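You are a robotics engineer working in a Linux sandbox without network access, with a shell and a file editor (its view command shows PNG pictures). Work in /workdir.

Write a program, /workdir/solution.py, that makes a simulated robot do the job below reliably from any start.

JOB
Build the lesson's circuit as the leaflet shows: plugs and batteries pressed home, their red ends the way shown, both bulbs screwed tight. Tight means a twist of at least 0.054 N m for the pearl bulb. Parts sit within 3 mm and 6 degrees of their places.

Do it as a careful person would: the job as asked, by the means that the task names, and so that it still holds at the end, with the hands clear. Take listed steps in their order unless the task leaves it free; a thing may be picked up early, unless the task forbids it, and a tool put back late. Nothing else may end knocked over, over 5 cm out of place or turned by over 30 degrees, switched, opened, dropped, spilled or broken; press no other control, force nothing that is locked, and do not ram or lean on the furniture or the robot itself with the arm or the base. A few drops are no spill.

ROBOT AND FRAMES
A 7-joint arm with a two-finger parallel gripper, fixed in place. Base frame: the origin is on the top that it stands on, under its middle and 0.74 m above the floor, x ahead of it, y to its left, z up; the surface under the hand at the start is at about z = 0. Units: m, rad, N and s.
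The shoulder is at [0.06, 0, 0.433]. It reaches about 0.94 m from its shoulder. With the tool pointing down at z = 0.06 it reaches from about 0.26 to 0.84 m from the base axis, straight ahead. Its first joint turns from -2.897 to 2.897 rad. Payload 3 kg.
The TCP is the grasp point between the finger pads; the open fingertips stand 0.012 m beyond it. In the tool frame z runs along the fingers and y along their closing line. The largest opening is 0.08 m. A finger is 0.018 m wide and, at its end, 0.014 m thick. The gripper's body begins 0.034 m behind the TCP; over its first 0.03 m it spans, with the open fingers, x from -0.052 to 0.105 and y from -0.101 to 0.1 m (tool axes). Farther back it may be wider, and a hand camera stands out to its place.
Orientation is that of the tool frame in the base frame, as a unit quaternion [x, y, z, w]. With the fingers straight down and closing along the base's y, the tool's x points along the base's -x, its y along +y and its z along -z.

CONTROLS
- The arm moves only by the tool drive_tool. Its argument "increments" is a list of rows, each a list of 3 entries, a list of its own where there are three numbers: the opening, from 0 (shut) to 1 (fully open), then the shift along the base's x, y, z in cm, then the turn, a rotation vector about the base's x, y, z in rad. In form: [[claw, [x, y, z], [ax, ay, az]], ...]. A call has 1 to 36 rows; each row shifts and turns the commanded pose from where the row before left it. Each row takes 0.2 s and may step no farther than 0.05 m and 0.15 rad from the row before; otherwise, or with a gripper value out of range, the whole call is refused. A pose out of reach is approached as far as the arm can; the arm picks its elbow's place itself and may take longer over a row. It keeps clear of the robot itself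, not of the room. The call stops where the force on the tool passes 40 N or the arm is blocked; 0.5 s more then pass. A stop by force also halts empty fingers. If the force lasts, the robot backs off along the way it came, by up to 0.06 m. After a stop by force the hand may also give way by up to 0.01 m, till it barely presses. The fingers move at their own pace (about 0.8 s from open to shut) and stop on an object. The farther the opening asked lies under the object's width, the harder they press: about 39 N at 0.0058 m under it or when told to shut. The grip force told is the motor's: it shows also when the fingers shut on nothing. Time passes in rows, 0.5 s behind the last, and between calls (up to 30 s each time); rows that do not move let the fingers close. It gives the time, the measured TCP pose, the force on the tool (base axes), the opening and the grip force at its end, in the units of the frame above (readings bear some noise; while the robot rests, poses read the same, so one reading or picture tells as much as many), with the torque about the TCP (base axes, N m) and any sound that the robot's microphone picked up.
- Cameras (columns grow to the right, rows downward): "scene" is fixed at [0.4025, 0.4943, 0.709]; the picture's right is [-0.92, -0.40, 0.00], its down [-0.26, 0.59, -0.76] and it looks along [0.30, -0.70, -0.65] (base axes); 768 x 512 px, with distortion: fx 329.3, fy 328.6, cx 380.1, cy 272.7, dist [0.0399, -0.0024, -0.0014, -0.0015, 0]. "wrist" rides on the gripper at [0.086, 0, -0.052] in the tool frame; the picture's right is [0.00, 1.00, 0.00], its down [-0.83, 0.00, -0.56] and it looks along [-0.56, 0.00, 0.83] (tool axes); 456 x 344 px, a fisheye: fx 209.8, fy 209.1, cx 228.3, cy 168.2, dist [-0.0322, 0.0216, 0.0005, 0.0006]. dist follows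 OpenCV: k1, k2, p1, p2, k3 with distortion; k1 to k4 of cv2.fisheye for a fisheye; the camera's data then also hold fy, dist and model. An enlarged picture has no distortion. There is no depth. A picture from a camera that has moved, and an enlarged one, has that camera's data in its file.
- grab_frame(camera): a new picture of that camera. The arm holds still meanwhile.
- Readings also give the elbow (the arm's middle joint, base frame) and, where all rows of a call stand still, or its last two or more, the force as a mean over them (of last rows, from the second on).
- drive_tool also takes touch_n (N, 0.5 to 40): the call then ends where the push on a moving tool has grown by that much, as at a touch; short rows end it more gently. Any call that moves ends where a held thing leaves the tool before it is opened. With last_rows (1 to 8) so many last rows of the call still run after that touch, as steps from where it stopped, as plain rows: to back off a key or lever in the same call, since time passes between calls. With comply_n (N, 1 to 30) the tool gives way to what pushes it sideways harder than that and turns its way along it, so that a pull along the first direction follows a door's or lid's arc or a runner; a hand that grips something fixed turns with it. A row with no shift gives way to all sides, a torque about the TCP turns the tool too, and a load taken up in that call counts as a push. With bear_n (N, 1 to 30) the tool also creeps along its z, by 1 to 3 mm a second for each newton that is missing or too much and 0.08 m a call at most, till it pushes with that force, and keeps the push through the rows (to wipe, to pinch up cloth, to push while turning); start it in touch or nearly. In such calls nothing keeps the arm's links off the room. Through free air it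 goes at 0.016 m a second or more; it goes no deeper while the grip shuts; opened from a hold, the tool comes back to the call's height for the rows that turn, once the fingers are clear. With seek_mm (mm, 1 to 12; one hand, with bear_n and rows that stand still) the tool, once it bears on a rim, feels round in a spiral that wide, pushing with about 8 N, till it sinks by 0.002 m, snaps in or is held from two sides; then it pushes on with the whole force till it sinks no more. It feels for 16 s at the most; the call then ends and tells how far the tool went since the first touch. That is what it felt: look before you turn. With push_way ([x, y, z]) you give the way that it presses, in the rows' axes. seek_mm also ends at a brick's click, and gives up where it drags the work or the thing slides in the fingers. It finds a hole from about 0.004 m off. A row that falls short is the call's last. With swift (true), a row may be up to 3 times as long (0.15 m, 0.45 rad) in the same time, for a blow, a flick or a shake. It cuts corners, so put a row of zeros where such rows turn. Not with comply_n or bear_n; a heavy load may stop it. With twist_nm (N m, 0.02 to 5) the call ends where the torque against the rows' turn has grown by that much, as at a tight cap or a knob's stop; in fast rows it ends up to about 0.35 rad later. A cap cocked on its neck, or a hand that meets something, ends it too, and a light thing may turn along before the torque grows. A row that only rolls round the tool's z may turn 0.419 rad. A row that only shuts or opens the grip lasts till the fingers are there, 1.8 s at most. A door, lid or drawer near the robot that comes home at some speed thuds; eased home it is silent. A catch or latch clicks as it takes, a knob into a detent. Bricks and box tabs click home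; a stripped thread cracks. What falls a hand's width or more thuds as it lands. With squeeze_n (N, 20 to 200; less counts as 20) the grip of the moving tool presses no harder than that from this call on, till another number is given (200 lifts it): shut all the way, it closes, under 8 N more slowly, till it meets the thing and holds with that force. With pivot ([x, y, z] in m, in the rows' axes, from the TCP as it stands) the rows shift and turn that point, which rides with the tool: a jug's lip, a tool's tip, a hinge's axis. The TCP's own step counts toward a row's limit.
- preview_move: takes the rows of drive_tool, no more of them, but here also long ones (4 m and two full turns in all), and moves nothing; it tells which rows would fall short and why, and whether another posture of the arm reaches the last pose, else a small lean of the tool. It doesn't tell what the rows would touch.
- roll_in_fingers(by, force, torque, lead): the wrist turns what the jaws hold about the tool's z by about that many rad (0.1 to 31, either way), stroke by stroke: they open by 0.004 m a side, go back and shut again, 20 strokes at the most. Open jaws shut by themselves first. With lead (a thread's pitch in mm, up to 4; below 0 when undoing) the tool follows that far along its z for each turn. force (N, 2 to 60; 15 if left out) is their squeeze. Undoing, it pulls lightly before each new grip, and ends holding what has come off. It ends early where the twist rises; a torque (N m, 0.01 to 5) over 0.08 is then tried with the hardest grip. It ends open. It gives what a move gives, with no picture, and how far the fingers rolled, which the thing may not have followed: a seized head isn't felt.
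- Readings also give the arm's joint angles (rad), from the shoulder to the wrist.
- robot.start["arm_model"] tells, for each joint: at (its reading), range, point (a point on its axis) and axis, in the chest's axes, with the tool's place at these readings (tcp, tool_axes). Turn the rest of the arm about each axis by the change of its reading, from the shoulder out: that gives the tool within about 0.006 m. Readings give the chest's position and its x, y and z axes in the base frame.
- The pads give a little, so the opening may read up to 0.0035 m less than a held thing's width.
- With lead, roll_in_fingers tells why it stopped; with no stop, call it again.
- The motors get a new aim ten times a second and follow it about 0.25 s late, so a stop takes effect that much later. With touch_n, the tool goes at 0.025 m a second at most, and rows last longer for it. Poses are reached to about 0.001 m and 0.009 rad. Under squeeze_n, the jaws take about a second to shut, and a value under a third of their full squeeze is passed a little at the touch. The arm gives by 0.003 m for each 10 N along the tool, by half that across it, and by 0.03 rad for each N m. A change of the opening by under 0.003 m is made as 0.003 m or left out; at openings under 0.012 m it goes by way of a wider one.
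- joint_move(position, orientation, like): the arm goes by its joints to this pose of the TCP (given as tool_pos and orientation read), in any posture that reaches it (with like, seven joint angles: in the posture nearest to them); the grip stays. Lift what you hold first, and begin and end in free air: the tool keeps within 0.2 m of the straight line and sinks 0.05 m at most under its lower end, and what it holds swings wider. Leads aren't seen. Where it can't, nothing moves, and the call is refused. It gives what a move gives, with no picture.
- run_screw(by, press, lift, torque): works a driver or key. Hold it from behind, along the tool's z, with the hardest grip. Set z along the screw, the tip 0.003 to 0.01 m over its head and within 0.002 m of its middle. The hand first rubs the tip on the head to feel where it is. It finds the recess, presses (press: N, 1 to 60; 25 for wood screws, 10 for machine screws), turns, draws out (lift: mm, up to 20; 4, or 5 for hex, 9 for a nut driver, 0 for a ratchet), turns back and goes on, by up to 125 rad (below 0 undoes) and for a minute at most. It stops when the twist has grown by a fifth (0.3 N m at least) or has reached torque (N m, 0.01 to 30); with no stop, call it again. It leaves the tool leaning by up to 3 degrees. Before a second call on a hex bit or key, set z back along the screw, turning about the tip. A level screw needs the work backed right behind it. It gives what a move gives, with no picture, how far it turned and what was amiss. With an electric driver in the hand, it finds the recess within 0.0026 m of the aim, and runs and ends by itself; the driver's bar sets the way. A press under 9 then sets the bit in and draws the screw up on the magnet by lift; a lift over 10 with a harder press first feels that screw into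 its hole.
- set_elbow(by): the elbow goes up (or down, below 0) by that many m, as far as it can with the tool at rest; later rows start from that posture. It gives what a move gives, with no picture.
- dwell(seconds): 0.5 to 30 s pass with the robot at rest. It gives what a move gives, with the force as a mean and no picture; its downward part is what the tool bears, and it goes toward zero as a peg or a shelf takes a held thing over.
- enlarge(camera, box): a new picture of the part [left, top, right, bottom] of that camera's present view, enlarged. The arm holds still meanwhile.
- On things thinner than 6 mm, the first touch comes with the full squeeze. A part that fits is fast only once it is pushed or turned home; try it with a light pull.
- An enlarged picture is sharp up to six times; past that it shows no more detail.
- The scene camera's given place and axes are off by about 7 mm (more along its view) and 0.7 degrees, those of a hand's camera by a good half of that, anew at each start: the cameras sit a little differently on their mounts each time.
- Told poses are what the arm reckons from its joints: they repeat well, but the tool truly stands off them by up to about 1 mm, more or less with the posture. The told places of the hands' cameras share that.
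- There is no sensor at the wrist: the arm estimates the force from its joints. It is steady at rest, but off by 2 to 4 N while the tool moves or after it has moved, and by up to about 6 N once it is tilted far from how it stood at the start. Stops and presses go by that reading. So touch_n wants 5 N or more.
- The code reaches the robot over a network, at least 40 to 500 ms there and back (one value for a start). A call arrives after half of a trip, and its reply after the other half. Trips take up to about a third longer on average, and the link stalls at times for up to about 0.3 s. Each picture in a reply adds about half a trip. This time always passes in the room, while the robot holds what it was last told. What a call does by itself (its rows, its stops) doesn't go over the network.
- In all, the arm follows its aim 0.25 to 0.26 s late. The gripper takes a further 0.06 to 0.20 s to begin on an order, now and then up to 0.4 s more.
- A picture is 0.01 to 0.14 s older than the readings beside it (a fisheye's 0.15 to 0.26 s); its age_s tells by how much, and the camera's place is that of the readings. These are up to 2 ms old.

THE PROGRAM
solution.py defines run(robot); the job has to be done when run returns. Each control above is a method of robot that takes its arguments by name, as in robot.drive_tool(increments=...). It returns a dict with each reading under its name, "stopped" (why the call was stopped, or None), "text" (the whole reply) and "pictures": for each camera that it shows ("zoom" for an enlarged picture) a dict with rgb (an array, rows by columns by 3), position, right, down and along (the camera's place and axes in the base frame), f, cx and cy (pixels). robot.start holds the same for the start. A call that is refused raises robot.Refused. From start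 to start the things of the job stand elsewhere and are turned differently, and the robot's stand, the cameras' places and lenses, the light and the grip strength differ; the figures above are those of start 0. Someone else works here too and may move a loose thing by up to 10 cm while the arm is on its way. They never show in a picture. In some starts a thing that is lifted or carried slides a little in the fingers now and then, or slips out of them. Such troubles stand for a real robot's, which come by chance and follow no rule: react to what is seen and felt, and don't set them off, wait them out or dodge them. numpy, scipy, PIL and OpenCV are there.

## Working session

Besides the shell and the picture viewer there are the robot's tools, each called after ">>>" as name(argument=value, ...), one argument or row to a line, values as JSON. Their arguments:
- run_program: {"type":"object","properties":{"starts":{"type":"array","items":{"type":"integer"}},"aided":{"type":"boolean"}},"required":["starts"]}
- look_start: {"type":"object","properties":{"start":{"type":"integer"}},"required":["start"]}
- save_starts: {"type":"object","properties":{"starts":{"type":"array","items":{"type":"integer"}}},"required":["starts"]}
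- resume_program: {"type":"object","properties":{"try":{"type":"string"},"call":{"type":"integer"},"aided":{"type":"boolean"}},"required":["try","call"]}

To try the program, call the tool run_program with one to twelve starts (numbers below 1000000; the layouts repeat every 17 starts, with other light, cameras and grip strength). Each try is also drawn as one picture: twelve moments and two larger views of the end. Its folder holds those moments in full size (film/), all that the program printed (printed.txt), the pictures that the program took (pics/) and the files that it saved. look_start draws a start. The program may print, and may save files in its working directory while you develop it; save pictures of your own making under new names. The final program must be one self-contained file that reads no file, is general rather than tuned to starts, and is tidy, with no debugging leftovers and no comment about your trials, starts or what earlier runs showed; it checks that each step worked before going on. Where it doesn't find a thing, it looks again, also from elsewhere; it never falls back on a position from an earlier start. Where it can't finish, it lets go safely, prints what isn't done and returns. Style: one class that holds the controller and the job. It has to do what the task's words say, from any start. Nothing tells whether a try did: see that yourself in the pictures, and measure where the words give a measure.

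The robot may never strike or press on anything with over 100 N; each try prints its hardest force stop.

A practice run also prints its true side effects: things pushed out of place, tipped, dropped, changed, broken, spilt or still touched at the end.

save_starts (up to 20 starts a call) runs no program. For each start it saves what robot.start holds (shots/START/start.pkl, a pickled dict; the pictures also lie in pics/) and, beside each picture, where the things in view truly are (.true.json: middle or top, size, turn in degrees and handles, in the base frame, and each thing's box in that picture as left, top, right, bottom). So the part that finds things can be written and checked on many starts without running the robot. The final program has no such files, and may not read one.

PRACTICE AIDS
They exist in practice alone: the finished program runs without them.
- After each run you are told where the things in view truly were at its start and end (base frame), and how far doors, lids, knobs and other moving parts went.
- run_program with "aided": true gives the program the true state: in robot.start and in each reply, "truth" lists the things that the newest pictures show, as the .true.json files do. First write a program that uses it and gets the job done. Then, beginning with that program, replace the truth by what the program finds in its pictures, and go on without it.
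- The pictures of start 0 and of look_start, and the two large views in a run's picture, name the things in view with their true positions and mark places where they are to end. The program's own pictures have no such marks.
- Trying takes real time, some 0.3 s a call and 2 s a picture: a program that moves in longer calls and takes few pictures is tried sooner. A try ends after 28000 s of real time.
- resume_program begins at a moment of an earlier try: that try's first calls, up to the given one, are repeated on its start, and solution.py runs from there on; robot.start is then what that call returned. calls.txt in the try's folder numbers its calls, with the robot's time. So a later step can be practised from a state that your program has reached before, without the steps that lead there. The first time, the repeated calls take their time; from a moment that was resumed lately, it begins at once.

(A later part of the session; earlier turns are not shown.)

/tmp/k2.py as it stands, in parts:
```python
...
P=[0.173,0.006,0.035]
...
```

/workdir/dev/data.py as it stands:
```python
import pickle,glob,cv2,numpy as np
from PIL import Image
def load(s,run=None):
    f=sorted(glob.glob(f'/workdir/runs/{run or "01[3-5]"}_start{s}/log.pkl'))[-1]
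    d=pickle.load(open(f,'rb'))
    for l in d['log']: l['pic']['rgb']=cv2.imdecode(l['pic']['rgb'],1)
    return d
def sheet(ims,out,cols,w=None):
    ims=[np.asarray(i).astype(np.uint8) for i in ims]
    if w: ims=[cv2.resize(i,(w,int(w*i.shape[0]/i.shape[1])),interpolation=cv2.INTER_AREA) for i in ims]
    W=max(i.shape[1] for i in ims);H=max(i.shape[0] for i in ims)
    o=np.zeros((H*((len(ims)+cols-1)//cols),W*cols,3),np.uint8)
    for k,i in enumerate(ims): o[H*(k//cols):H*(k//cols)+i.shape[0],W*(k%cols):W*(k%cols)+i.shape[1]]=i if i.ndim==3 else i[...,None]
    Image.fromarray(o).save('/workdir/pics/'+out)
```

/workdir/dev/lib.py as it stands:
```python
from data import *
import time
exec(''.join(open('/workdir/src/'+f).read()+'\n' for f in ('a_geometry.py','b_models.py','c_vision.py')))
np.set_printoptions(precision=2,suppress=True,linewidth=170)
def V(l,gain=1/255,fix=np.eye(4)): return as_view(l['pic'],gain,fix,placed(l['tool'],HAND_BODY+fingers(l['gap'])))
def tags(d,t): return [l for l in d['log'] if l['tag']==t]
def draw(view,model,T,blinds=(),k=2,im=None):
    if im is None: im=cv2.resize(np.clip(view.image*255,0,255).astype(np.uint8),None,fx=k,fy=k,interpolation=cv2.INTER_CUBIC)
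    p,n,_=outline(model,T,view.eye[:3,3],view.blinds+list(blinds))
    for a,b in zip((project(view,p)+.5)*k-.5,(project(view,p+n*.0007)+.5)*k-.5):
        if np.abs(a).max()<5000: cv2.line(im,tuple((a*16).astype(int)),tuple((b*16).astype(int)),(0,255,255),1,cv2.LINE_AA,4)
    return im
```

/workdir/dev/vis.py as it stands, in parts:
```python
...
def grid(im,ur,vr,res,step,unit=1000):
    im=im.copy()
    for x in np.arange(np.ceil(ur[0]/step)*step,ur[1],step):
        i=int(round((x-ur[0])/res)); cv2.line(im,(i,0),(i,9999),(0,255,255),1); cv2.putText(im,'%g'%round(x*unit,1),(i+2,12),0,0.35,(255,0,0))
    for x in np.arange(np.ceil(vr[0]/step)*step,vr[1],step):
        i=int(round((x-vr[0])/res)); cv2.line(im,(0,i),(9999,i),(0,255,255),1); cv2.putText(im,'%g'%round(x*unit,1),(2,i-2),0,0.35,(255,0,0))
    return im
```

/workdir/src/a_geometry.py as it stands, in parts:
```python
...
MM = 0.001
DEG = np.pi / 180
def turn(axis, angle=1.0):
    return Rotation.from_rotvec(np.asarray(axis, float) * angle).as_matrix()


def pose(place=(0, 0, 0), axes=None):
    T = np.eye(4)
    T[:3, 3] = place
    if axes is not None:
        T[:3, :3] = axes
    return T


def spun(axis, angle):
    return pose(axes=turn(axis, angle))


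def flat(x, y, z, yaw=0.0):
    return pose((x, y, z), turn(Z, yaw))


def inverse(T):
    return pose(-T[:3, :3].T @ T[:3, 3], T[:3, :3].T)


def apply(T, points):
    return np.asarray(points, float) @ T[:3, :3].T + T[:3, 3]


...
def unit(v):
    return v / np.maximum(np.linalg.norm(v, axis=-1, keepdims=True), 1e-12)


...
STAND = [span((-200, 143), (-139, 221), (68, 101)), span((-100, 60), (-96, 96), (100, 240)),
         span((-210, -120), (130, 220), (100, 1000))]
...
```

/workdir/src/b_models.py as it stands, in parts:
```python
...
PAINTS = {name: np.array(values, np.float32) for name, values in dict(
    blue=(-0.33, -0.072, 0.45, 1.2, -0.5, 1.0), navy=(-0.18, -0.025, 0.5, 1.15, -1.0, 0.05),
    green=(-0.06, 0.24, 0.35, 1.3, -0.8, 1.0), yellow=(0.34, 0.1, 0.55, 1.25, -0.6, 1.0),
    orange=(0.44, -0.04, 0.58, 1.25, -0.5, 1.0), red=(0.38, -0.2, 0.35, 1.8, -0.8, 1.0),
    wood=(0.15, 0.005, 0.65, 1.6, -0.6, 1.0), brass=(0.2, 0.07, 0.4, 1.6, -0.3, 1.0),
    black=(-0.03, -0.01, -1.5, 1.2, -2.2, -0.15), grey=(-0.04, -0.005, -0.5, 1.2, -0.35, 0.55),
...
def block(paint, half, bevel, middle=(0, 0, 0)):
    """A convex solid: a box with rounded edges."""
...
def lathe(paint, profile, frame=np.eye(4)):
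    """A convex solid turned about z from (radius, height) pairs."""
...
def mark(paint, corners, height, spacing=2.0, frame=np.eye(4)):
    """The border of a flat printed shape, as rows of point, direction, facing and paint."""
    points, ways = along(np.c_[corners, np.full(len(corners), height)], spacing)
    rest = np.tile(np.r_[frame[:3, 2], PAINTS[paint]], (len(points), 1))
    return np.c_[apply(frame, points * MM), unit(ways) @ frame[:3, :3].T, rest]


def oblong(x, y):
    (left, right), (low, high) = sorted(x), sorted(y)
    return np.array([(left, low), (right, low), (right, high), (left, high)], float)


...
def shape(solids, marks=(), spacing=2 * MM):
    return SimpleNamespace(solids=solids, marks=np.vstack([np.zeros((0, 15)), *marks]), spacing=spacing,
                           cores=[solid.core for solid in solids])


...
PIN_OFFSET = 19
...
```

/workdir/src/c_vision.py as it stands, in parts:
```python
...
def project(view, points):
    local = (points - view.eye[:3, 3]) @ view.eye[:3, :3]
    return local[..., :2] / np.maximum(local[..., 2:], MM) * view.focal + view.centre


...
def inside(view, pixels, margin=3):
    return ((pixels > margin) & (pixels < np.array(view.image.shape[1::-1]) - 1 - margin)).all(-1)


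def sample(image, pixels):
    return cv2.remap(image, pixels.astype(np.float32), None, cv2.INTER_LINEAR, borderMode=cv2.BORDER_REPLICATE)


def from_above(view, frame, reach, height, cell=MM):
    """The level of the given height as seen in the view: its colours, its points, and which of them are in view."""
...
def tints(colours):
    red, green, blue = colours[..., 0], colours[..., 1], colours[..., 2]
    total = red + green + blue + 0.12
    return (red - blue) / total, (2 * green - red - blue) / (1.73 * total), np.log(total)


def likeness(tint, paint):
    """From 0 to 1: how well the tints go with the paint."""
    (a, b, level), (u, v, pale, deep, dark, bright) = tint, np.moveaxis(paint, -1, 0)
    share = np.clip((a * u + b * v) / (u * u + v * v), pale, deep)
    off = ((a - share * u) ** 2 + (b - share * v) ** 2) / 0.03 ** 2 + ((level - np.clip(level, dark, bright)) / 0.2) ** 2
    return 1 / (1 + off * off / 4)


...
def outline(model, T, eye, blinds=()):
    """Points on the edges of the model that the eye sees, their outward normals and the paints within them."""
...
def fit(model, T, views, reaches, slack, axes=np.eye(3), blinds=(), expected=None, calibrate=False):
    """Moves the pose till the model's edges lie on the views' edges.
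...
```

```bash
cd /workdir && cat >> src/b_models.py <<'E'


def plug(name, paint, ink, lines, knob=(), red_end=False):
    """A plug in its own frame: x along it, away from a red end, and z from the pins to its top."""
    body = block(paint, (27, 11, 10), 1.5)
    pins = [lathe('steel', [(0.8, -25), (2, -23), (2, -10)], pose((x * MM, 0, 0))) for x in (-PIN_OFFSET, PIN_OFFSET)]
    marks = [mark(ink, oblong(x, y), 10) for x, y in lines]
    if red_end:
        marks.append(mark('red', oblong((-26, -14), (-9.5, 9.5)), 10))
    flips = [np.eye(4), spun(Z, np.pi)]
    return SimpleNamespace(
        name=name, paint=PAINTS[paint], shape=shape([body, *pins, *knob], marks), rough=shape([body], spacing=3 * MM),
        attitudes=[turn(Z, yaw * DEG) @ turn(Y, pitch * DEG) @ turn(X, roll * DEG)
                   for yaw in range(0, 180, 10) for pitch in (0, -25, 25) for roll in (0, 45)],
        heights=np.array([11, 22, 33]) * MM,
        twins=[flip @ spun(X, k * np.pi / 2) for flip in flips[:1 + red_end] for k in range(4)])


LEADS = [((-22, -11), (-0.9, 0.9)), ((11, 22), (-0.9, 0.9))]
LINE = [((-22, 22), (-0.9, 0.9))]
FRAME = [((-9, 9), (3, 4.5)), ((-9, 9), (-4.5, -3))]
SOCKET = [lathe('steel', [(8, 10), (8, 20)])]
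LINK = plug('link', 'black', 'white', LINE)
FUSE = plug('fuse', 'orange', 'black', LINE + FRAME)
RESISTOR = plug('resistor', 'blue', 'white', LEADS + FRAME)
SWITCH = plug('push switch', 'red', 'white', LEADS, [lathe('steel', [(7, 10), (7, 14)]), lathe('black', [(5.5, 14), (5.5, 19)])])
DIODE = plug('diode', 'green', 'white', LEADS[1:], [lathe('green', [(5, 10), (5, 16), (3.5, 19.5), (0, 21)])], True)
BUZZER = plug('buzzer', 'grey', 'black', LEADS[1:], [lathe('black', [(8, 10), (8, 17)])], True)
WHITE_LAMP = plug('white lamp', 'white', 'black', LEADS, SOCKET)
YELLOW_LAMP = plug('yellow lamp', 'yellow', 'black', LEADS, SOCKET)


def battery():
    """A battery along x, its red end toward -x."""
    frame = spun(Y, np.pi / 2)
    cell = shape([lathe('red', [(7, -24), (7, -11)], frame), lathe('navy', [(7, -11), (7, 25)], frame)])
    return SimpleNamespace(name='battery', paint=PAINTS['navy'], shape=cell, rough=cell, twins=[np.eye(4)],
                           attitudes=[turn(Z, yaw * DEG) for yaw in range(0, 360, 10)], heights=np.array([7, 18, 29, 40]) * MM)


def bulb():
    """A bulb about the middle of its glass, its thread toward -z."""
    glass = lathe('white', [(8.5 * np.sin(a), 8.5 * np.cos(a)) for a in np.arange(10, 130, 18) * DEG] + [(5.5, -10)])
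    whole = shape([glass, lathe('steel', [(4.7, -10), (4.7, -17.5), (2, -19.5)])], spacing=MM)
    return SimpleNamespace(name='bulb', paint=PAINTS['white'], shape=whole, rough=whole, twins=[np.eye(4)],
                           attitudes=[np.eye(3)] + [turn(Z, yaw * DEG) @ turn(Y, 79 * DEG) for yaw in range(0, 360, 20)],
                           heights=np.array([8.5, 20, 32]) * MM)


BATTERY, BULB = battery(), bulb()
KINDS = [SWITCH, FUSE, LINK, WHITE_LAMP, YELLOW_LAMP, RESISTOR, DIODE, BUZZER, BULB, BATTERY]
E
cat >> src/c_vision.py <<'E'


def edge_maps(view, tolerance):
    """For each of eight directions, how sharp an edge across it lies within the tolerance; stacked one below another."""
    level = cv2.blur(view.image.mean(2), (15, 15)) + 0.2
    dx, dy = (cv2.Sobel(view.image, -1, *order, scale=0.2) for order in ((1, 0), (0, 1)))
    xx, xy, yy = (cv2.blur((a * b).sum(2), (3, 3)) / level ** 2 for a, b in ((dx, dx), (dx, dy), (dy, dy)))
    size = 2 * int(tolerance) + 1
    window = cv2.getStructuringElement(cv2.MORPH_ELLIPSE, (size, size))
    maps = []
    for angle in np.arange(8, dtype=np.float32) * np.float32(np.pi / 4):
        across = (xx - yy) * np.cos(angle) + 2 * xy * np.sin(angle)
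        sharp = np.maximum(across / (xx + yy + 0.07 ** 2), 0) ** 2
        maps.append(cv2.blur(cv2.dilate(sharp, window), (size, size)))
    return np.vstack(maps)


def guesses(kind, views, near, taken, count=6):
    """The likeliest rough poses of a thing of this kind close to a point, away from the points taken."""
    steps = np.arange(-18, 19, 3) * MM
    places = np.array([(near[0] + x, near[1] + y, z) for x in steps for y in steps for z in kind.heights])
    for other in taken:
        places = places[np.linalg.norm(places - other, axis=1) > 0.013]
    scores = np.zeros((len(kind.attitudes), len(places)))
    for view in views:
        eye, rows = view.eye[:3, 3], len(view.image)
        depth, depths = (near - eye) @ view.eye[:3, 2], (places - eye) @ view.eye[:3, 2]
        edges, tint = edge_maps(view, 1.5 * MM * view.focal / depth), tints(view.image)
        paints = np.array([solid.paint for solid in kind.rough.solids])
        colours = np.vstack([cv2.blur(likeness(tint, paint), (5, 5)) for paint in paints])
        for k, attitude in enumerate(kind.attitudes):
            points, normals, within = outline(kind.rough, pose(near, attitude), eye)
            pixels = project(view, points)
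            outward = project(view, points + 2.5 * MM * normals) - pixels
            at = project(view, places)[:, None] + (pixels - project(view, near)) * (depth / depths)[:, None, None]
            direction = np.round(np.arctan2(outward[:, 1], outward[:, 0]) / (np.pi / 8)) % 8
            layer = np.abs(within[:, None] - paints).sum(2).argmin(1)
            shown, down = inside(view, at), np.array([0, rows])
            score = (sample(edges, at + direction[:, None] * down) + 0.6 * sample(colours, at - outward + layer[:, None] * down)
                     - 0.3 * sample(colours, at + outward + layer[:, None] * down))
            scores[k] += (score * shown).mean(1)
    return [pose(places[scores[k].argmax()], kind.attitudes[k]) for k in np.argsort(-scores.max(1))[:count]]


LOOSE = np.array([0.02, 0.02, 0.02, 0.5, 0.5, 0.5])


def merit(support):
    return (support - 0.4).sum()


def locate(kind, views, starts, blinds):
    """The best fit of a kind from the starting poses: its pose and its edges' support."""
    rough = [fit(kind.rough, T, views, np.array([3, 2, 1.5, 1]) * MM, LOOSE, blinds=blinds) for T in starts]
    T, _ = max(rough, key=lambda found: merit(found[1]))
    full = [fit(kind.shape, T @ twin, views, np.array([1.5, 1, 0.7, 0.5]) * MM, LOOSE, blinds=blinds) for twin in kind.twins]
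    return max(full, key=lambda found: merit(found[1]))
E
cd dev && cat >> lib.py <<'E'
CAL=pickle.load(open('/workdir/dev/cal.pkl','rb'))
def KIND(t): return [k for k in KINDS if k.name in t['name']][0]
def pairs(s):
    d=load(s);g,f,P=CAL[s];L=tags(d,'part');out={}
    for l in L: out.setdefault(tuple(l['thing']['centre']),[]).append(l)
    return [(ls[0]['thing'],ls[0]['point'],[V(l,g,f) for l in ls]) for ls in out.values() if len(ls)==2]
E
cat > t2.py <<'E'
from lib import *
import sys
R={}
for s in range(17):
    t0=time.time();line=[]
    for t,p,vs in pairs(s):
        k=KIND(t)
        bl=STAND+([(pose(np.r_[t['centre'][:2],.010]),np.array([.2,.2,.010]))] if t['centre'][2]>.0245 else [])
        T,q=locate(k,vs,guesses(k,vs,p,[]),bl)
        zs=np.vstack([x.points for x in k.shape.solids])[:,2];c=apply(T,(0,0,(zs.max()+zs.min())/2))
        e=np.linalg.norm(c-t['centre'])*1000; tilt=np.degrees(np.arccos(T[2,2]))
        R[s,tuple(t['centre'])]=(t,T,q.mean(),e)
        line.append('%s %.1f/%.2f%s'%(k.name[:3],e,q.mean(),'' if abs(tilt-t['tilt'])<5 or k is BATTERY else '(%d,%d)'%(tilt,t['tilt'])))
    print(s,' '.join(line),round(time.time()-t0))
pickle.dump(R,open('fits.pkl','wb'))
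E
python3 t2.py
```

```text
0 res 1.3/0.79 lin 1.5/0.87 res 2.3/0.76 lin 2.5/0.74 fus 1.7/0.59 pus 1.2/0.70 dio 2.0/0.58 lin 1.8/0.75 whi 1.2/0.86 buz 1.1/0.65 yel 1.3/0.72 bat 1.2/0.66 bat 1.0/0.71 bul 1.2/0.78 bul 1.6/0.65 7
1 lin 1.4/0.81 res 1.0/0.71 fus 2.4/0.68(84,90) lin 1.3/0.68 lin 1.8/0.66 res 1.9/0.62 pus 1.3/0.66 dio 2.3/0.48 whi 1.4/0.79 buz 0.6/0.61 yel 1.2/0.64 bat 2.0/0.64 bat 1.1/0.65 bul 1.1/0.65 bul 0.9/0.69 7
2 lin 1.6/0.83 res 1.8/0.70 lin 2.3/0.84 lin 2.6/0.74 fus 1.9/0.55 res 1.9/0.61 pus 2.3/0.61 dio 2.1/0.50 buz 1.0/0.63 yel 2.5/0.70 bat 2.6/0.57 bat 2.1/0.63 bul 1.5/0.74 bul 1.0/0.73 whi 1.4/0.78 7
3 pus 2.4/0.71 lin 2.0/0.66 res 1.9/0.70 lin 2.7/0.79 fus 2.6/0.54 lin 1.9/0.75 res 2.6/0.64 dio 2.2/0.51 4
4 lin 1.8/0.78 fus 1.1/0.71 res 1.5/0.67 lin 1.5/0.76 lin 2.0/0.73 dio 1.3/0.50 res 1.3/0.64 pus 1.1/0.62 buz 1.1/0.68 yel 1.2/0.69 bat 0.5/0.71 bat 1.0/0.69 bul 0.5/0.69 whi 1.4/0.82 bul 1.0/0.75 6
5 res 2.3/0.67 res 1.4/0.74 lin 2.1/0.69 fus 2.2/0.58 lin 25.5/0.62(10,0) pus 2.0/0.66 dio 1.4/0.48 lin 2.1/0.72 whi 1.6/0.83 yel 1.9/0.63 bat 2.1/0.61 bat 2.2/0.64 bul 1.1/0.71 bul 1.5/0.74(72,79) buz 1.6/0.68 6
6 lin 1.6/0.79 lin 3.2/0.82 fus 1.3/0.63 res 2.0/0.67 lin 25.2/0.56(6,0) dio 8.2/0.38(143,0) pus 2.0/0.56 res 2.9/0.64 yel 2.6/0.62 whi 2.5/0.64 bat 2.9/0.77 bat 2.4/0.68 bul 1.0/0.65 buz 1.8/0.74 7
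7 lin 0.8/0.78 res 0.8/0.75 lin 3.3/0.77 lin 1.5/0.62 res 1.8/0.69 fus 1.0/0.62 pus 1.5/0.61 dio 1.4/0.56 yel 1.4/0.71 buz 1.3/0.68 bat 1.5/0.70 bat 1.5/0.72 bul 0.8/0.74 bul 1.6/0.80 whi 0.9/0.84 7
8 lin 2.4/0.74 lin 1.4/0.62(103,90) fus 1.4/0.46 res 2.3/0.65 lin 0.9/0.69 res 2.1/0.65 pus 1.8/0.61 dio 1.6/0.51 yel 1.6/0.59 whi 1.2/0.75 bat 0.8/0.60 bat 1.0/0.64 bul 1.4/0.68 bul 1.4/0.77(71,79) 6
9 lin 1.7/0.79 fus 1.2/0.50 res 1.5/0.74 lin 2.4/0.71 lin 20.9/0.66(7,0) dio 1.6/0.51 pus 2.1/0.66 res 2.3/0.70 yel 1.5/0.58(5,0) whi 2.1/0.83 bat 0.9/0.70 bat 1.4/0.70 bul 1.4/0.75 bul 3.5/0.73 buz 1.3/0.74 7
10 lin 1.1/0.84 lin 2.3/0.82 fus 0.9/0.63 lin 6.7/0.62(159,90) res 2.1/0.73 res 1.6/0.65 pus 1.3/0.63 dio 1.6/0.51 whi 1.6/0.73 buz 1.3/0.61 yel 1.4/0.73 bat 1.2/0.67 bat 1.3/0.61 bul 1.4/0.74 6
11 lin 0.9/0.59(102,90) res 2.1/0.69 lin 2.1/0.76 lin 2.5/0.72 fus 13.8/0.63(179,0) res 1.8/0.63 pus 0.8/0.67 dio 2.4/0.51 yel 1.6/0.58 buz 0.9/0.65 bat 1.7/0.59 bat 1.7/0.64 bul 2.3/0.69 whi 1.2/0.74 bul 0.8/0.74 6
12 fus 1.1/0.59 res 1.5/0.71 dio 1.9/0.73 lin 1.0/0.85 lin 1.2/0.71 pus 1.1/0.69 res 1.5/0.66 lin 1.9/0.71 yel 2.2/0.79 whi 1.2/0.85 bat 1.4/0.73 bul 1.3/0.84(5,0) bat 1.7/0.68 bul 1.9/0.79 buz 24.7/0.28(148,90) 7
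13 res 1.5/0.74 lin 1.2/0.80 fus 1.8/0.61 lin 1.5/0.76 lin 1.7/0.72 dio 1.2/0.59 pus 1.6/0.67 res 2.2/0.74 buz 1.5/0.65 yel 1.8/0.68 bat 2.0/0.77 bat 1.0/0.66 bul 0.9/0.79 whi 1.1/0.78 bul 0.8/0.80 7
14 lin 1.7/0.74 fus 1.5/0.72 lin 1.8/0.81 res 1.9/0.69 res 2.6/0.71 pus 1.8/0.67 dio 1.2/0.58 lin 1.9/0.71 buz 1.9/0.64 yel 1.3/0.78 bat 0.9/0.68 bat 0.9/0.65 bul 2.4/0.65 bul 2.1/0.61(69,79) whi 1.2/0.76 6
15 res 1.2/0.74 res 1.8/0.79 lin 2.6/0.72 fus 1.9/0.71 lin 2.0/0.76 lin 1.4/0.77 dio 1.9/0.53 pus 2.1/0.64 yel 0.8/0.76 whi 1.3/0.83 bat 1.5/0.72 bat 1.4/0.74 bul 1.0/0.64 buz 15.8/0.33(132,90) 7
16 lin 2.5/0.76 lin 1.4/0.73 res 1.1/0.49(97,90) lin 1.5/0.70 fus 1.9/0.57 res 1.7/0.65 pus 1.0/0.59 dio 1.9/0.47 whi 2.1/0.70 yel 2.1/0.65 bat 0.6/0.65 bat 2.0/0.65 bul 1.2/0.62(17,0) buz 10.9/0.34(135,90) bul 0.9/0.72 7
```

```bash
cd /workdir/dev && cat > t3.py <<'E'
from lib import *
from vis import grid
R=pickle.load(open('fits.pkl','rb'))
acc={}
def face(v,T,o,ex,ey,ur=(-.03,.03),vr=(-.015,.015),res=.0001):
    U,W=np.meshgrid(np.arange(*ur,res),np.arange(*vr,res))
    return sample(v.image,project(v,apply(T,np.array(o)+U[...,None]*ex+W[...,None]*ey)))
for s in (0,2,3,6,7,9,10,12,13,14,15):
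    for t,p,vs in pairs(s):
        _,T,q,e=R[s,tuple(t['centre'])]
        if e>3: continue
        k=KIND(t)
        for v in vs:
            eye=unit(apply(inverse(T),v.eye[:3,3]))
            if k is BULB:
                if abs(eye[2])<.25: acc.setdefault(k.name,[]).append(face(v,T,(0,0,0),Z,unit(np.cross(eye,Z))))
            elif k is BATTERY:
                if abs(eye[0])<.25: acc.setdefault(k.name,[]).append(face(v,T,(0,0,0),X,unit(np.cross(eye,X))))
            else:
                if eye[2]>.7: acc.setdefault(k.name,[]).append(face(v,T,(0,0,.01),X,Y))
                if abs(eye[1])>.8 and abs(eye[2])<.3: acc.setdefault(k.name+' side',[]).append(face(v,T,(0,0,.01 if len(k.shape.solids)>3 else -.014),X,Z))
                if abs(eye[1])>.45 and k in (DIODE,BUZZER): acc.setdefault(k.name+' flank',[]).append(face(v,T,(0,.011*np.sign(eye[1]),0),X,Z))
ims=[]
for n in sorted(acc):
    if n in('fuse side','resistor side','yellow lamp'): continue
    im=np.clip(np.median(acc[n],0)*290,0,255).astype(np.uint8); g=grid(im,(-.03,.03),(-.015,.015),.0001,.005); im=(im*.7+g*.3).astype(np.uint8); cv2.putText(im,n+' %d'%len(acc[n]),(40,295),0,.6,(255,0,255));ims.append(im)
sheet(ims,'a.png',3)
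E
python3 t3.py
```

```text
(no output)
```

View /workdir/pics/a.png

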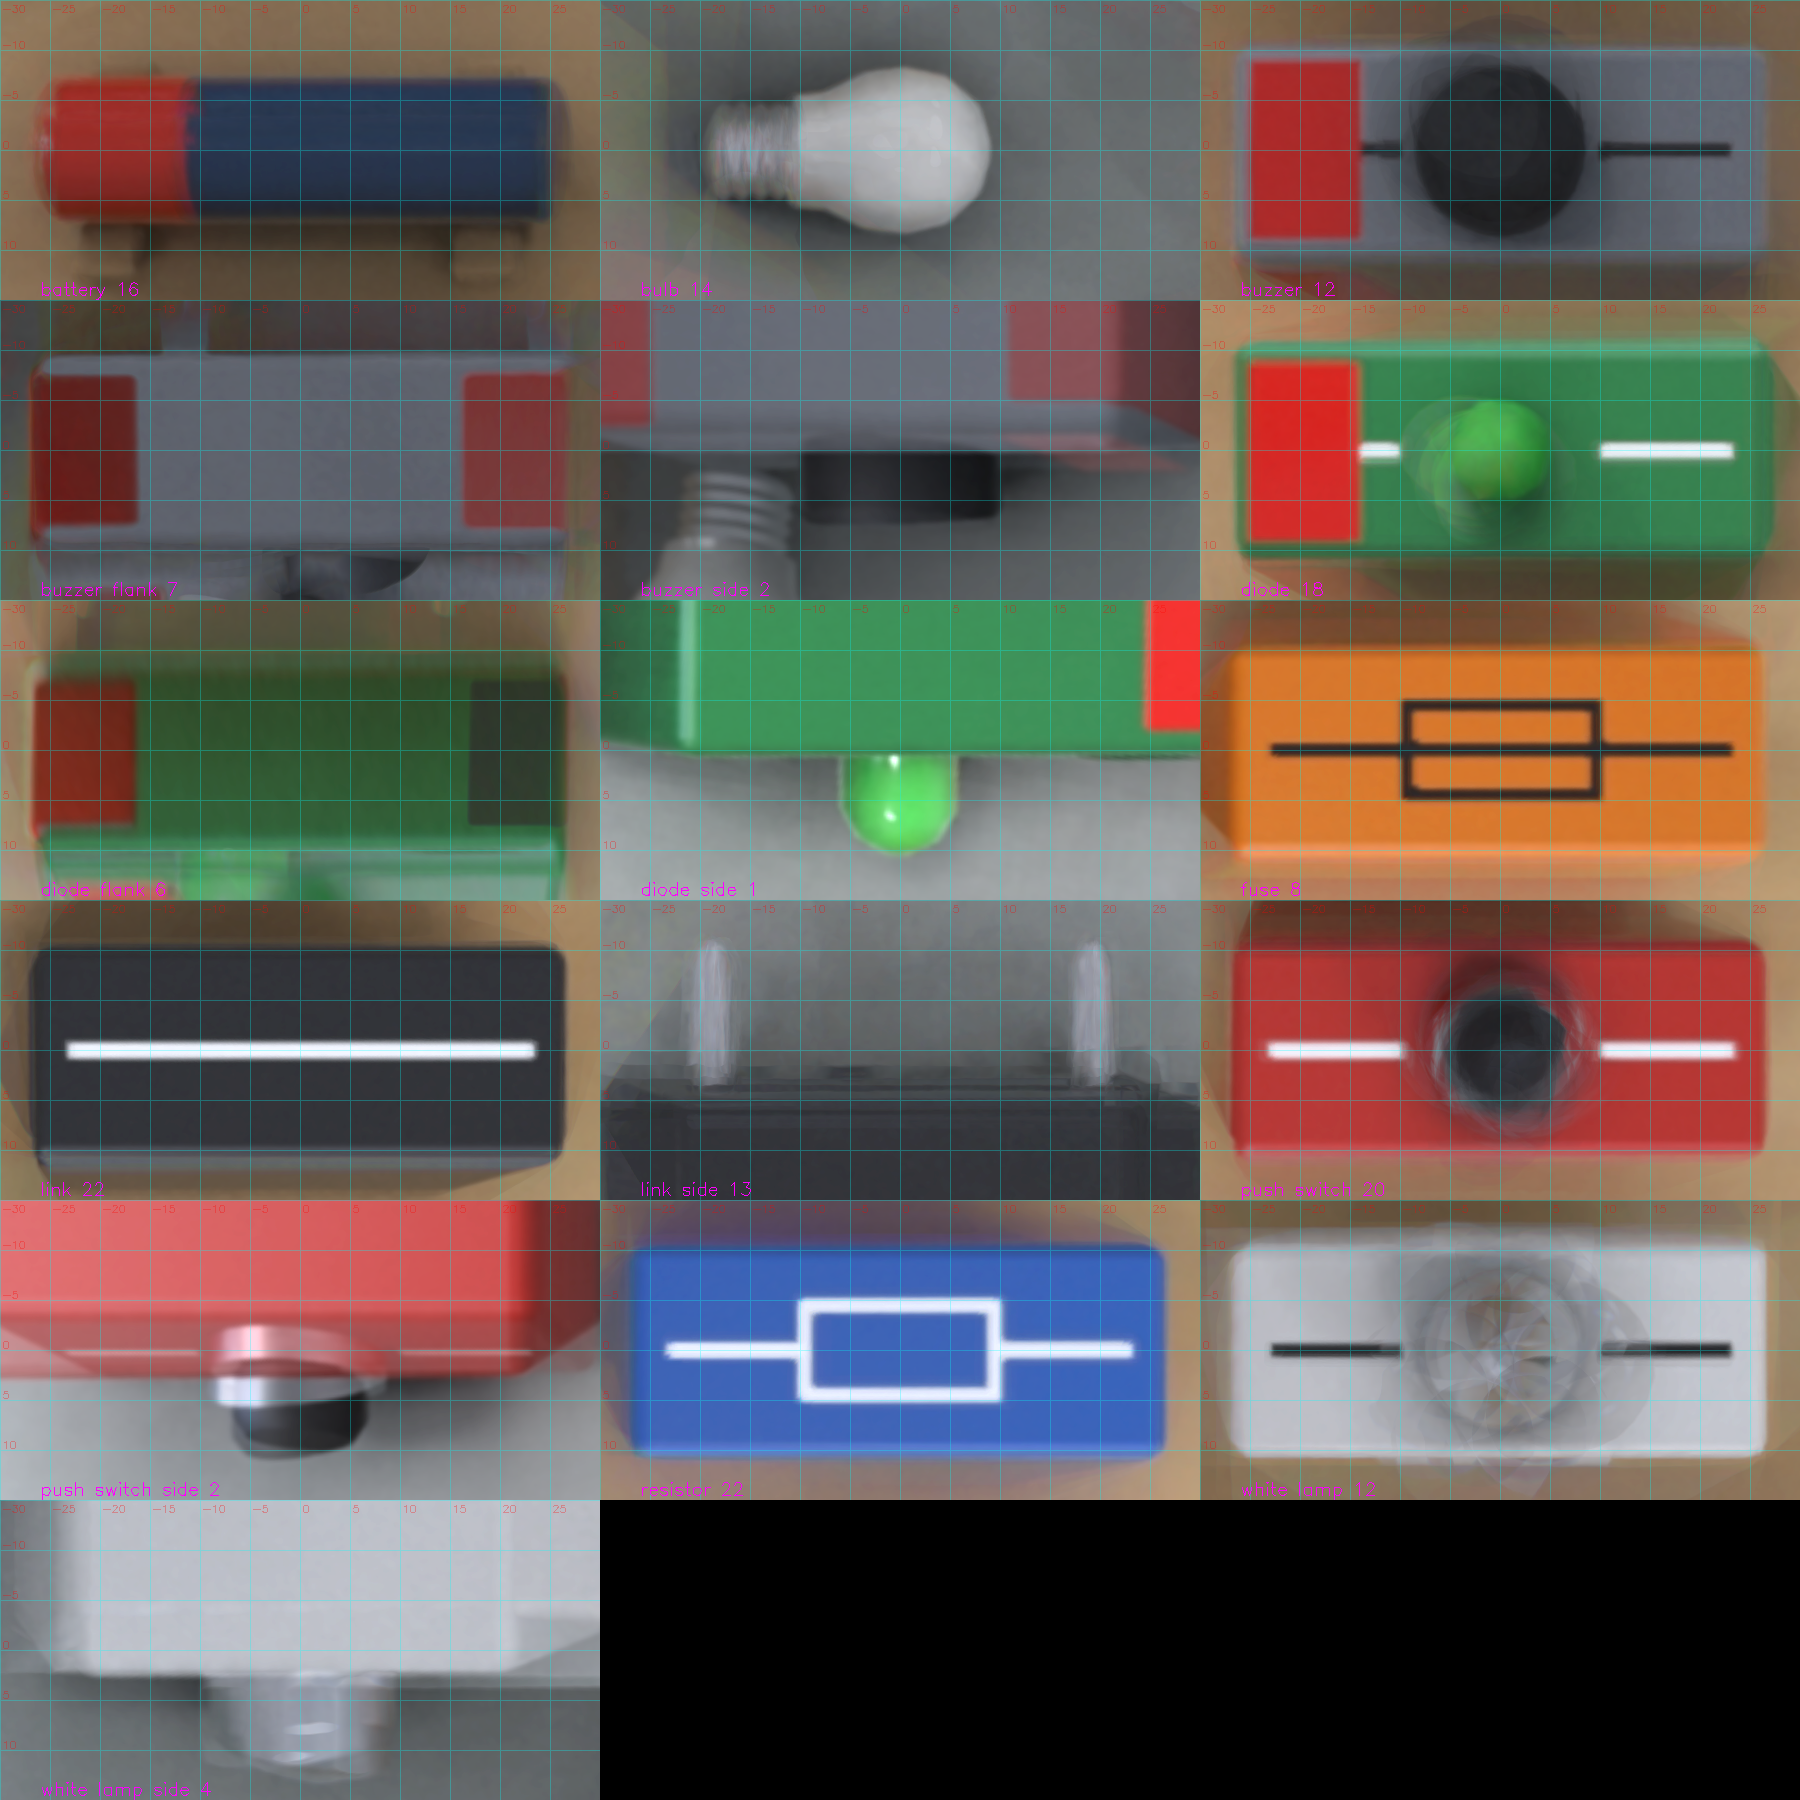

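```bash
cd /workdir && python3 - <<'E'
s=open('src/b_models.py').read()
a=s.index("def plug(name"); 
s=s[:a]+'''def plug(name, paint, ink, lines, knob=(), red_end=False):
    """A plug in its own frame: x along it, away from a red end, and z from the pins to its top."""
    body = block(paint, (27, 11, 10), 1.5)
    pins = [lathe('steel', [(0.8, -25), (2, -23), (2, -10)], pose((x * MM, 0, 0))) for x in (-PIN_OFFSET, PIN_OFFSET)]
    marks = [mark(ink, oblong(x, y), 10) for x, y in lines]
    rough = [body]
    if red_end:
        marks.append(mark('red', oblong((-25, -14), (-9, 9)), 10))
        marks += [mark('red', oblong((-26.5, -16.5), (-7.5, 7.5)), 11, frame=spun(X, a * DEG)) for a in (-90, 90)]
        rough.append(block('red', (5.5, 11, 10), 1.5, (-21.5, 0, 0)))
    return SimpleNamespace(
        name=name, paint=PAINTS[paint], shape=shape([body, *pins, *knob], marks), rough=shape(rough, spacing=3 * MM),
        attitudes=[turn(Z, yaw * DEG) @ turn(Y, pitch * DEG) @ turn(X, roll * DEG)
                   for yaw in range(0, 360 if red_end else 180, 10) for pitch in (0, -25, 25) for roll in (0, 45)],
        heights=np.array([11, 22, 33]) * MM,
        twins=[flip @ spun(X, k * np.pi / 2) for flip in (np.eye(4), spun(Z, np.pi))[:1 + red_end] for k in range(4)])


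LEADS = [((-23, -10), (-0.7, 0.7)), ((10, 23), (-0.7, 0.7))]
LINE = [((-23, 23), (-0.7, 0.7))]
FRAME = [((-10, 10), (3.8, 5)), ((-10, 10), (-5, -3.8)), ((-10, -8.8), (-5, 5)), ((8.8, 10), (-5, 5))]
SOCKET = [lathe('steel', [(8.2, 10), (8.2, 20)])]
LINK = plug('link', 'black', 'white', LINE)
FUSE = plug('fuse', 'orange', 'black', LINE + FRAME)
RESISTOR = plug('resistor', 'blue', 'white', LEADS + FRAME)
SWITCH = plug('push switch', 'red', 'white', LEADS, [lathe('steel', [(8, 10), (8, 13.5)]), lathe('black', [(6.3, 13.5), (6.3, 18), (5.3, 19)])])
DIODE = plug('diode', 'green', 'white', LEADS[1:], [lathe('green', [(5.5, 10), (5.5, 15), (4.8, 17.8), (2.8, 19.8), (0, 20.5)])], True)
BUZZER = plug('buzzer', 'grey', 'black', LEADS[1:], [lathe('black', [(9, 10), (9, 16), (8.3, 17)])], True)
WHITE_LAMP = plug('white lamp', 'white', 'black', LEADS, SOCKET)
YELLOW_LAMP = plug('yellow lamp', 'yellow', 'black', LEADS, SOCKET)


def battery():
    """A battery along x, its red end toward -x."""
    frame = spun(Y, np.pi / 2)
    cell = shape([lathe('red', [(7, -24), (7, -11)], frame), lathe('navy', [(7, -11), (7, 25)], frame)])
    return SimpleNamespace(name='battery', paint=PAINTS['navy'], shape=cell, rough=cell, twins=[np.eye(4)],
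                           attitudes=[turn(Z, yaw * DEG) for yaw in range(0, 360, 10)], heights=np.array([7, 18, 29, 40]) * MM)


def bulb():
    """A bulb about the middle of its glass, its thread toward -z."""
    glass = lathe('white', [(8.4 * np.sin(a), 8.6 * np.cos(a)) for a in np.arange(0, 120, 18) * DEG] + [(5.3, -10.5)])
    whole = shape([glass, lathe('steel', [(4.7, -10.5), (4.7, -17.8), (2.5, -19.3)])], spacing=MM)
    return SimpleNamespace(name='bulb', paint=PAINTS['white'], shape=whole, rough=whole, twins=[np.eye(4)],
                           attitudes=[np.eye(3)] + [turn(Z, yaw * DEG) @ turn(Y, 79 * DEG) for yaw in range(0, 360, 20)],
                           heights=np.array([8.5, 20, 32]) * MM)


BATTERY, BULB = battery(), bulb()
KINDS = [SWITCH, FUSE, LINK, WHITE_LAMP, YELLOW_LAMP, RESISTOR, DIODE, BUZZER, BULB, BATTERY]
'''
open('src/b_models.py','w').write(s)
E
cd dev && cat > t2.py <<'E'
from lib import *
import sys
from multiprocessing import Pool
def one(s):
    R={};bad=[];Q=[]
    for t,p,vs in pairs(s):
        k=KIND(t)
        bl=STAND+([(pose(np.r_[t['centre'][:2],.010]),np.array([.035,.035,.010]))] if t['centre'][2]>.0245 else [])
        T,q=locate(k,vs,guesses(k,vs,p,[]),bl)
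        zs=np.vstack([x.points for x in k.shape.solids])[:,2];c=apply(T,(0,0,(zs.max()+zs.min())/2))
        e=np.linalg.norm(c-t['centre'])*1000; tilt=np.degrees(np.arccos(T[2,2]))
        yaw=(np.degrees(np.arctan2(T[1,0],T[0,0]))-t['yaw']+180)%360-180
        R[s,tuple(t['centre'])]=(t,T,q.mean(),e,(c-t['centre'])*1000,yaw)
        if e>3.5 or (abs(tilt-t['tilt'])>6 and k is not BATTERY) or q.mean()<.45:
            print(s,k.name,'%.1f/%.2f (%d,%d)'%(e,q.mean(),tilt,t['tilt']))
            bad+=[draw(v,k.shape,T,bl,1)[60:396,60:396] for v in vs]
    return R,bad
R={};bad=[]
for r,b in Pool(2).map(one,range(17)): R.update(r);bad+=b
pickle.dump(R,open('fits.pkl','wb'))
for k in KINDS:
    L=[r for r in R.values() if KIND(r[0]) is k and r[3]<3.5]
    print(k.name,'q',np.percentile([r[2] for r in L],[0,10,50]),'err',np.mean([r[4] for r in L],0),np.std([r[4] for r in L],0), np.round([r[5] for r in L]) if k in (DIODE,BUZZER,BATTERY) else '')
if bad: sheet(bad[:24],'a.png',6,300)
E
OMP_NUM_THREADS=1 python3 t2.py
```

```text
2 diode 13.1/0.41 (27,0)
9 link 20.9/0.65 (6,0)
10 link 6.7/0.62 (159,90)
11 link 0.9/0.59 (102,90)
11 fuse 13.8/0.63 (179,0)
16 resistor 1.2/0.48 (97,90)
5 link 15.5/0.77 (90,0)
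5 diode 7.1/0.32 (152,0)
8 link 1.4/0.62 (103,90)
8 fuse 1.4/0.45 (87,90)
12 bulb 0.9/0.83 (6,0)
push switch q [0.6  0.65 0.69] err [ 0.04  0.02 -1.05] [0.79 0.78 0.42] 
fuse q [0.45 0.53 0.61] err [-0.05 -0.02 -1.11] [0.77 0.73 0.55] 
link q [0.59 0.67 0.75] err [-0.04 -0.08 -1.29] [0.75 0.89 0.76] 
white lamp q [0.64 0.71 0.79] err [ 0.08 -0.04 -1.08] [0.57 0.62 0.52] 
yellow lamp q [0.55 0.57 0.67] err [-0.51  0.03 -1.32] [0.59 0.67 0.58] 
resistor q [0.48 0.68 0.76] err [-0.   -0.07 -1.2 ] [0.8  0.77 0.65] 
diode q [0.49 0.51 0.56] err [ 0.15  0.01 -1.21] [0.67 0.81 0.48] [-0.  0. -0.  0. -0. -1. -0.  0. -0. -0.  1. -0. -0.  0. -0.]
buzzer q [0.66 0.67 0.7 ] err [-0.01 -0.13 -0.79] [0.5  0.65 0.44] [-0.  0. -0.  0.  0.  0. -0. -0.  0. -0.  0. -0.  0. -0. -1.]
bulb q [0.6  0.67 0.76] err [-0.04 -0.19 -0.67] [0.71 0.55 0.56] 
battery q [0.57 0.61 0.66] err [-0.28 -0.61 -0.71] [0.72 0.73 0.76] [ 2.  2.  1.  0.  1.  0.  1. -0.  1.  0. -3. -0. -2. -0. -3.  0.  1. -0. -0. -0. -1. -0.  0.  0. -3. -0. -0. -0. -0.  1. -2. -4.]
```

View /workdir/pics/a.png

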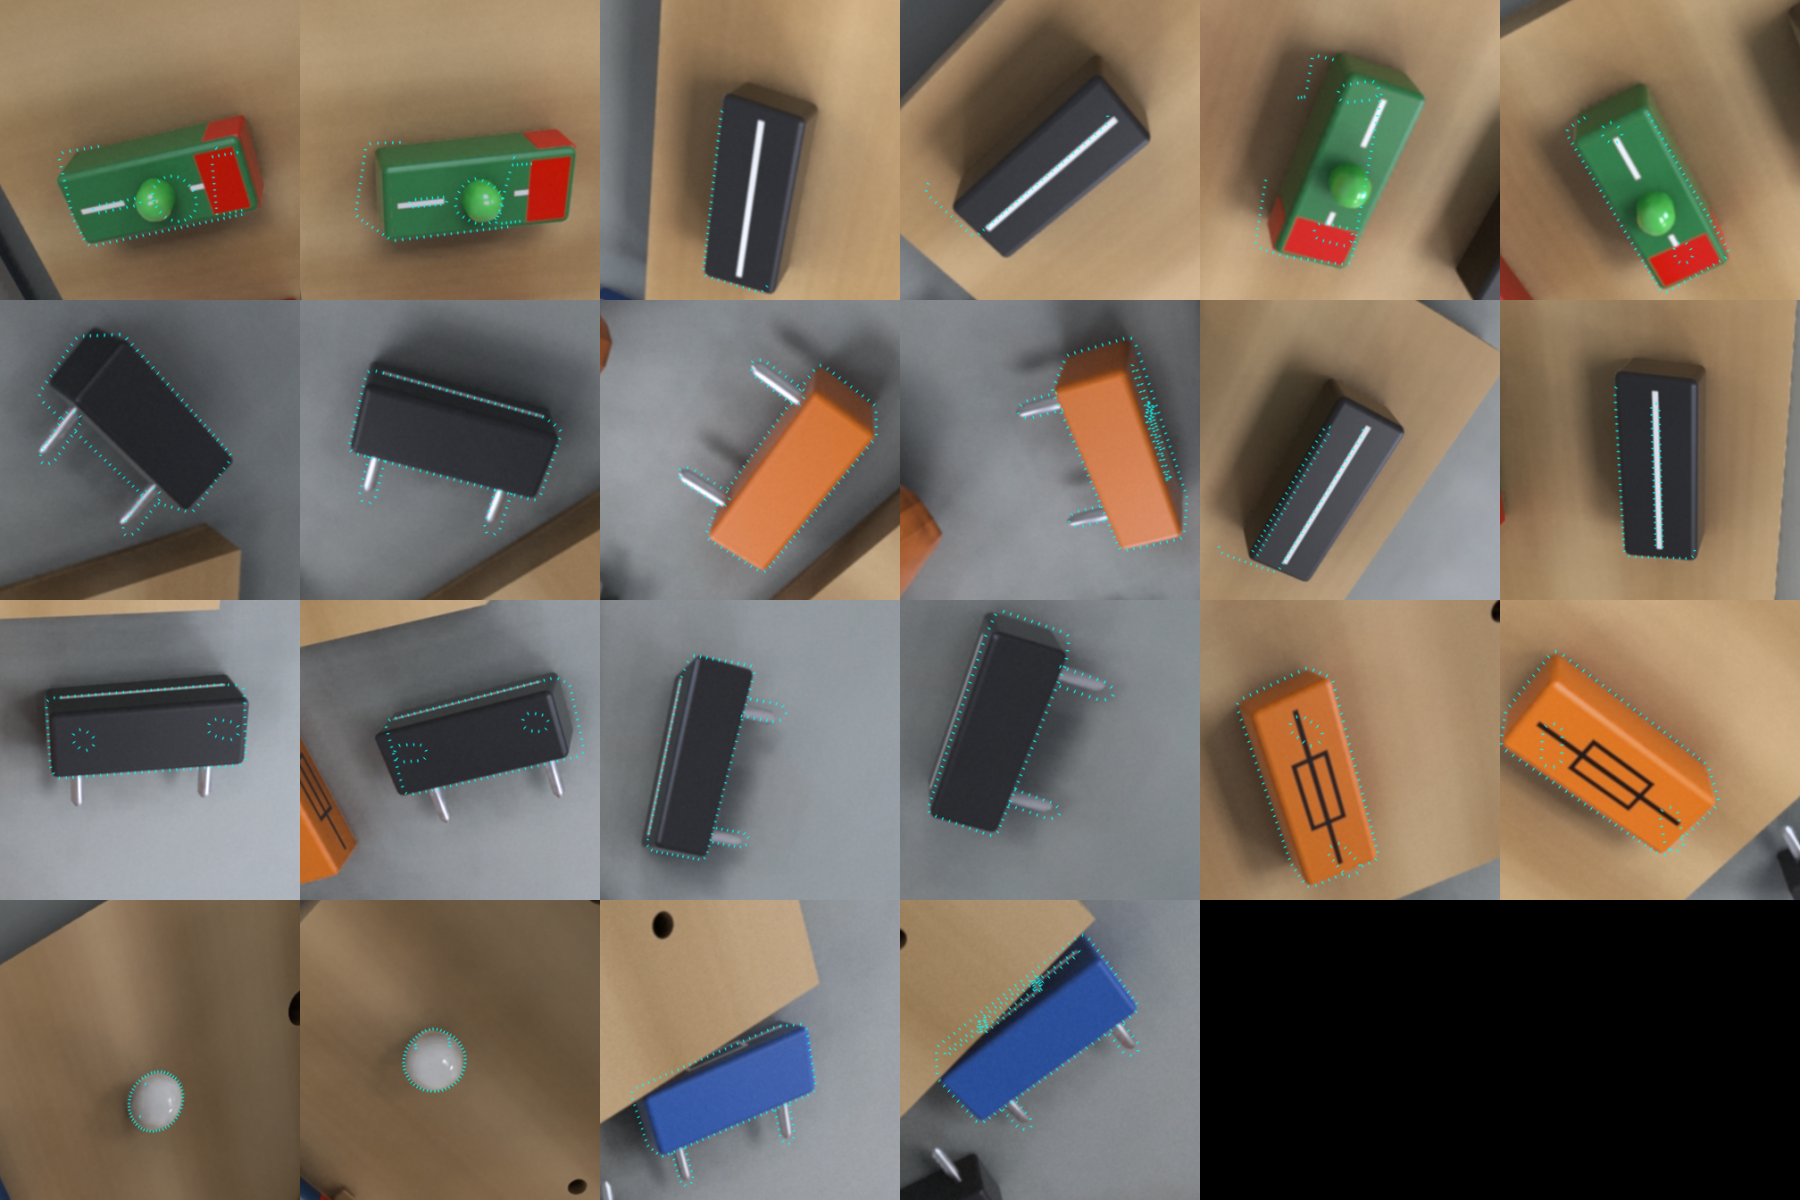

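```bash
cd /workdir/dev && cat > t4.py <<'E'
from lib import *
from vis import grid
acc={};TR={}
for s in range(17):
    d=load(s);g,f,P=CAL[s]
    T={}
    for l in d['log']:
        for t in l['truth'] or []: T[t['name']]=t
    TR[s]=T
    out=[]
    for n,t in T.items():
        if 'plug' in n and 'board' not in n or n in('battery','pearl bulb','circuit panel'): continue
        L=apply(inverse(P),t['centre']); out.append('%s %s %s %d'%(n,(L*1000).round(),t['size'] if s<2 or 'shirt' in n else '',(t['yaw']-np.degrees(np.arctan2(P[1,0],P[0,0]))+180)%360-180))
    print(s,'; '.join(sorted(out)))
    for n,l in zip(('plug board','plug board','lamp board','lamp board'),tags(d,'zone')):
        if n in T:
            F=flat(*T[n]['centre'][:2],0,T[n]['yaw']*DEG)
            acc.setdefault(n,[]).append(from_above(V(l,g,f),F,(.11,.15),.022,.0004)[0])
    if 'circuit leaflet' in T:
        t=T['circuit leaflet'];F=flat(*t['centre'][:2],0,t['yaw']*DEG)
pickle.dump(TR,open('things.pkl','wb'))
ims=[]
for n in acc:
    im=np.clip(np.median(acc[n],0)*300,0,255).astype(np.uint8); g=grid(im,(-.11,.11),(-.15,.15),.0004,.02); ims.append((im*.7+g*.3))
sheet(ims,'a.png',2)
E
python3 t4.py
```

```text
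0 
1 
2 
3 
4 
5 Traceback (most recent call last):
  File "/workdir/dev/t4.py", line 13, in <module>
    L=apply(inverse(P),t['centre']); out.append('%s %s %s %d'%(n,(L*1000).round(),t['size'] if s<2 or 'shirt' in n else '',(t['yaw']-np.degrees(np.arctan2(P[1,0],P[0,0]))+180)%360-180))
                                                                                  ~^^^^^^^^
KeyError: 'size'
```

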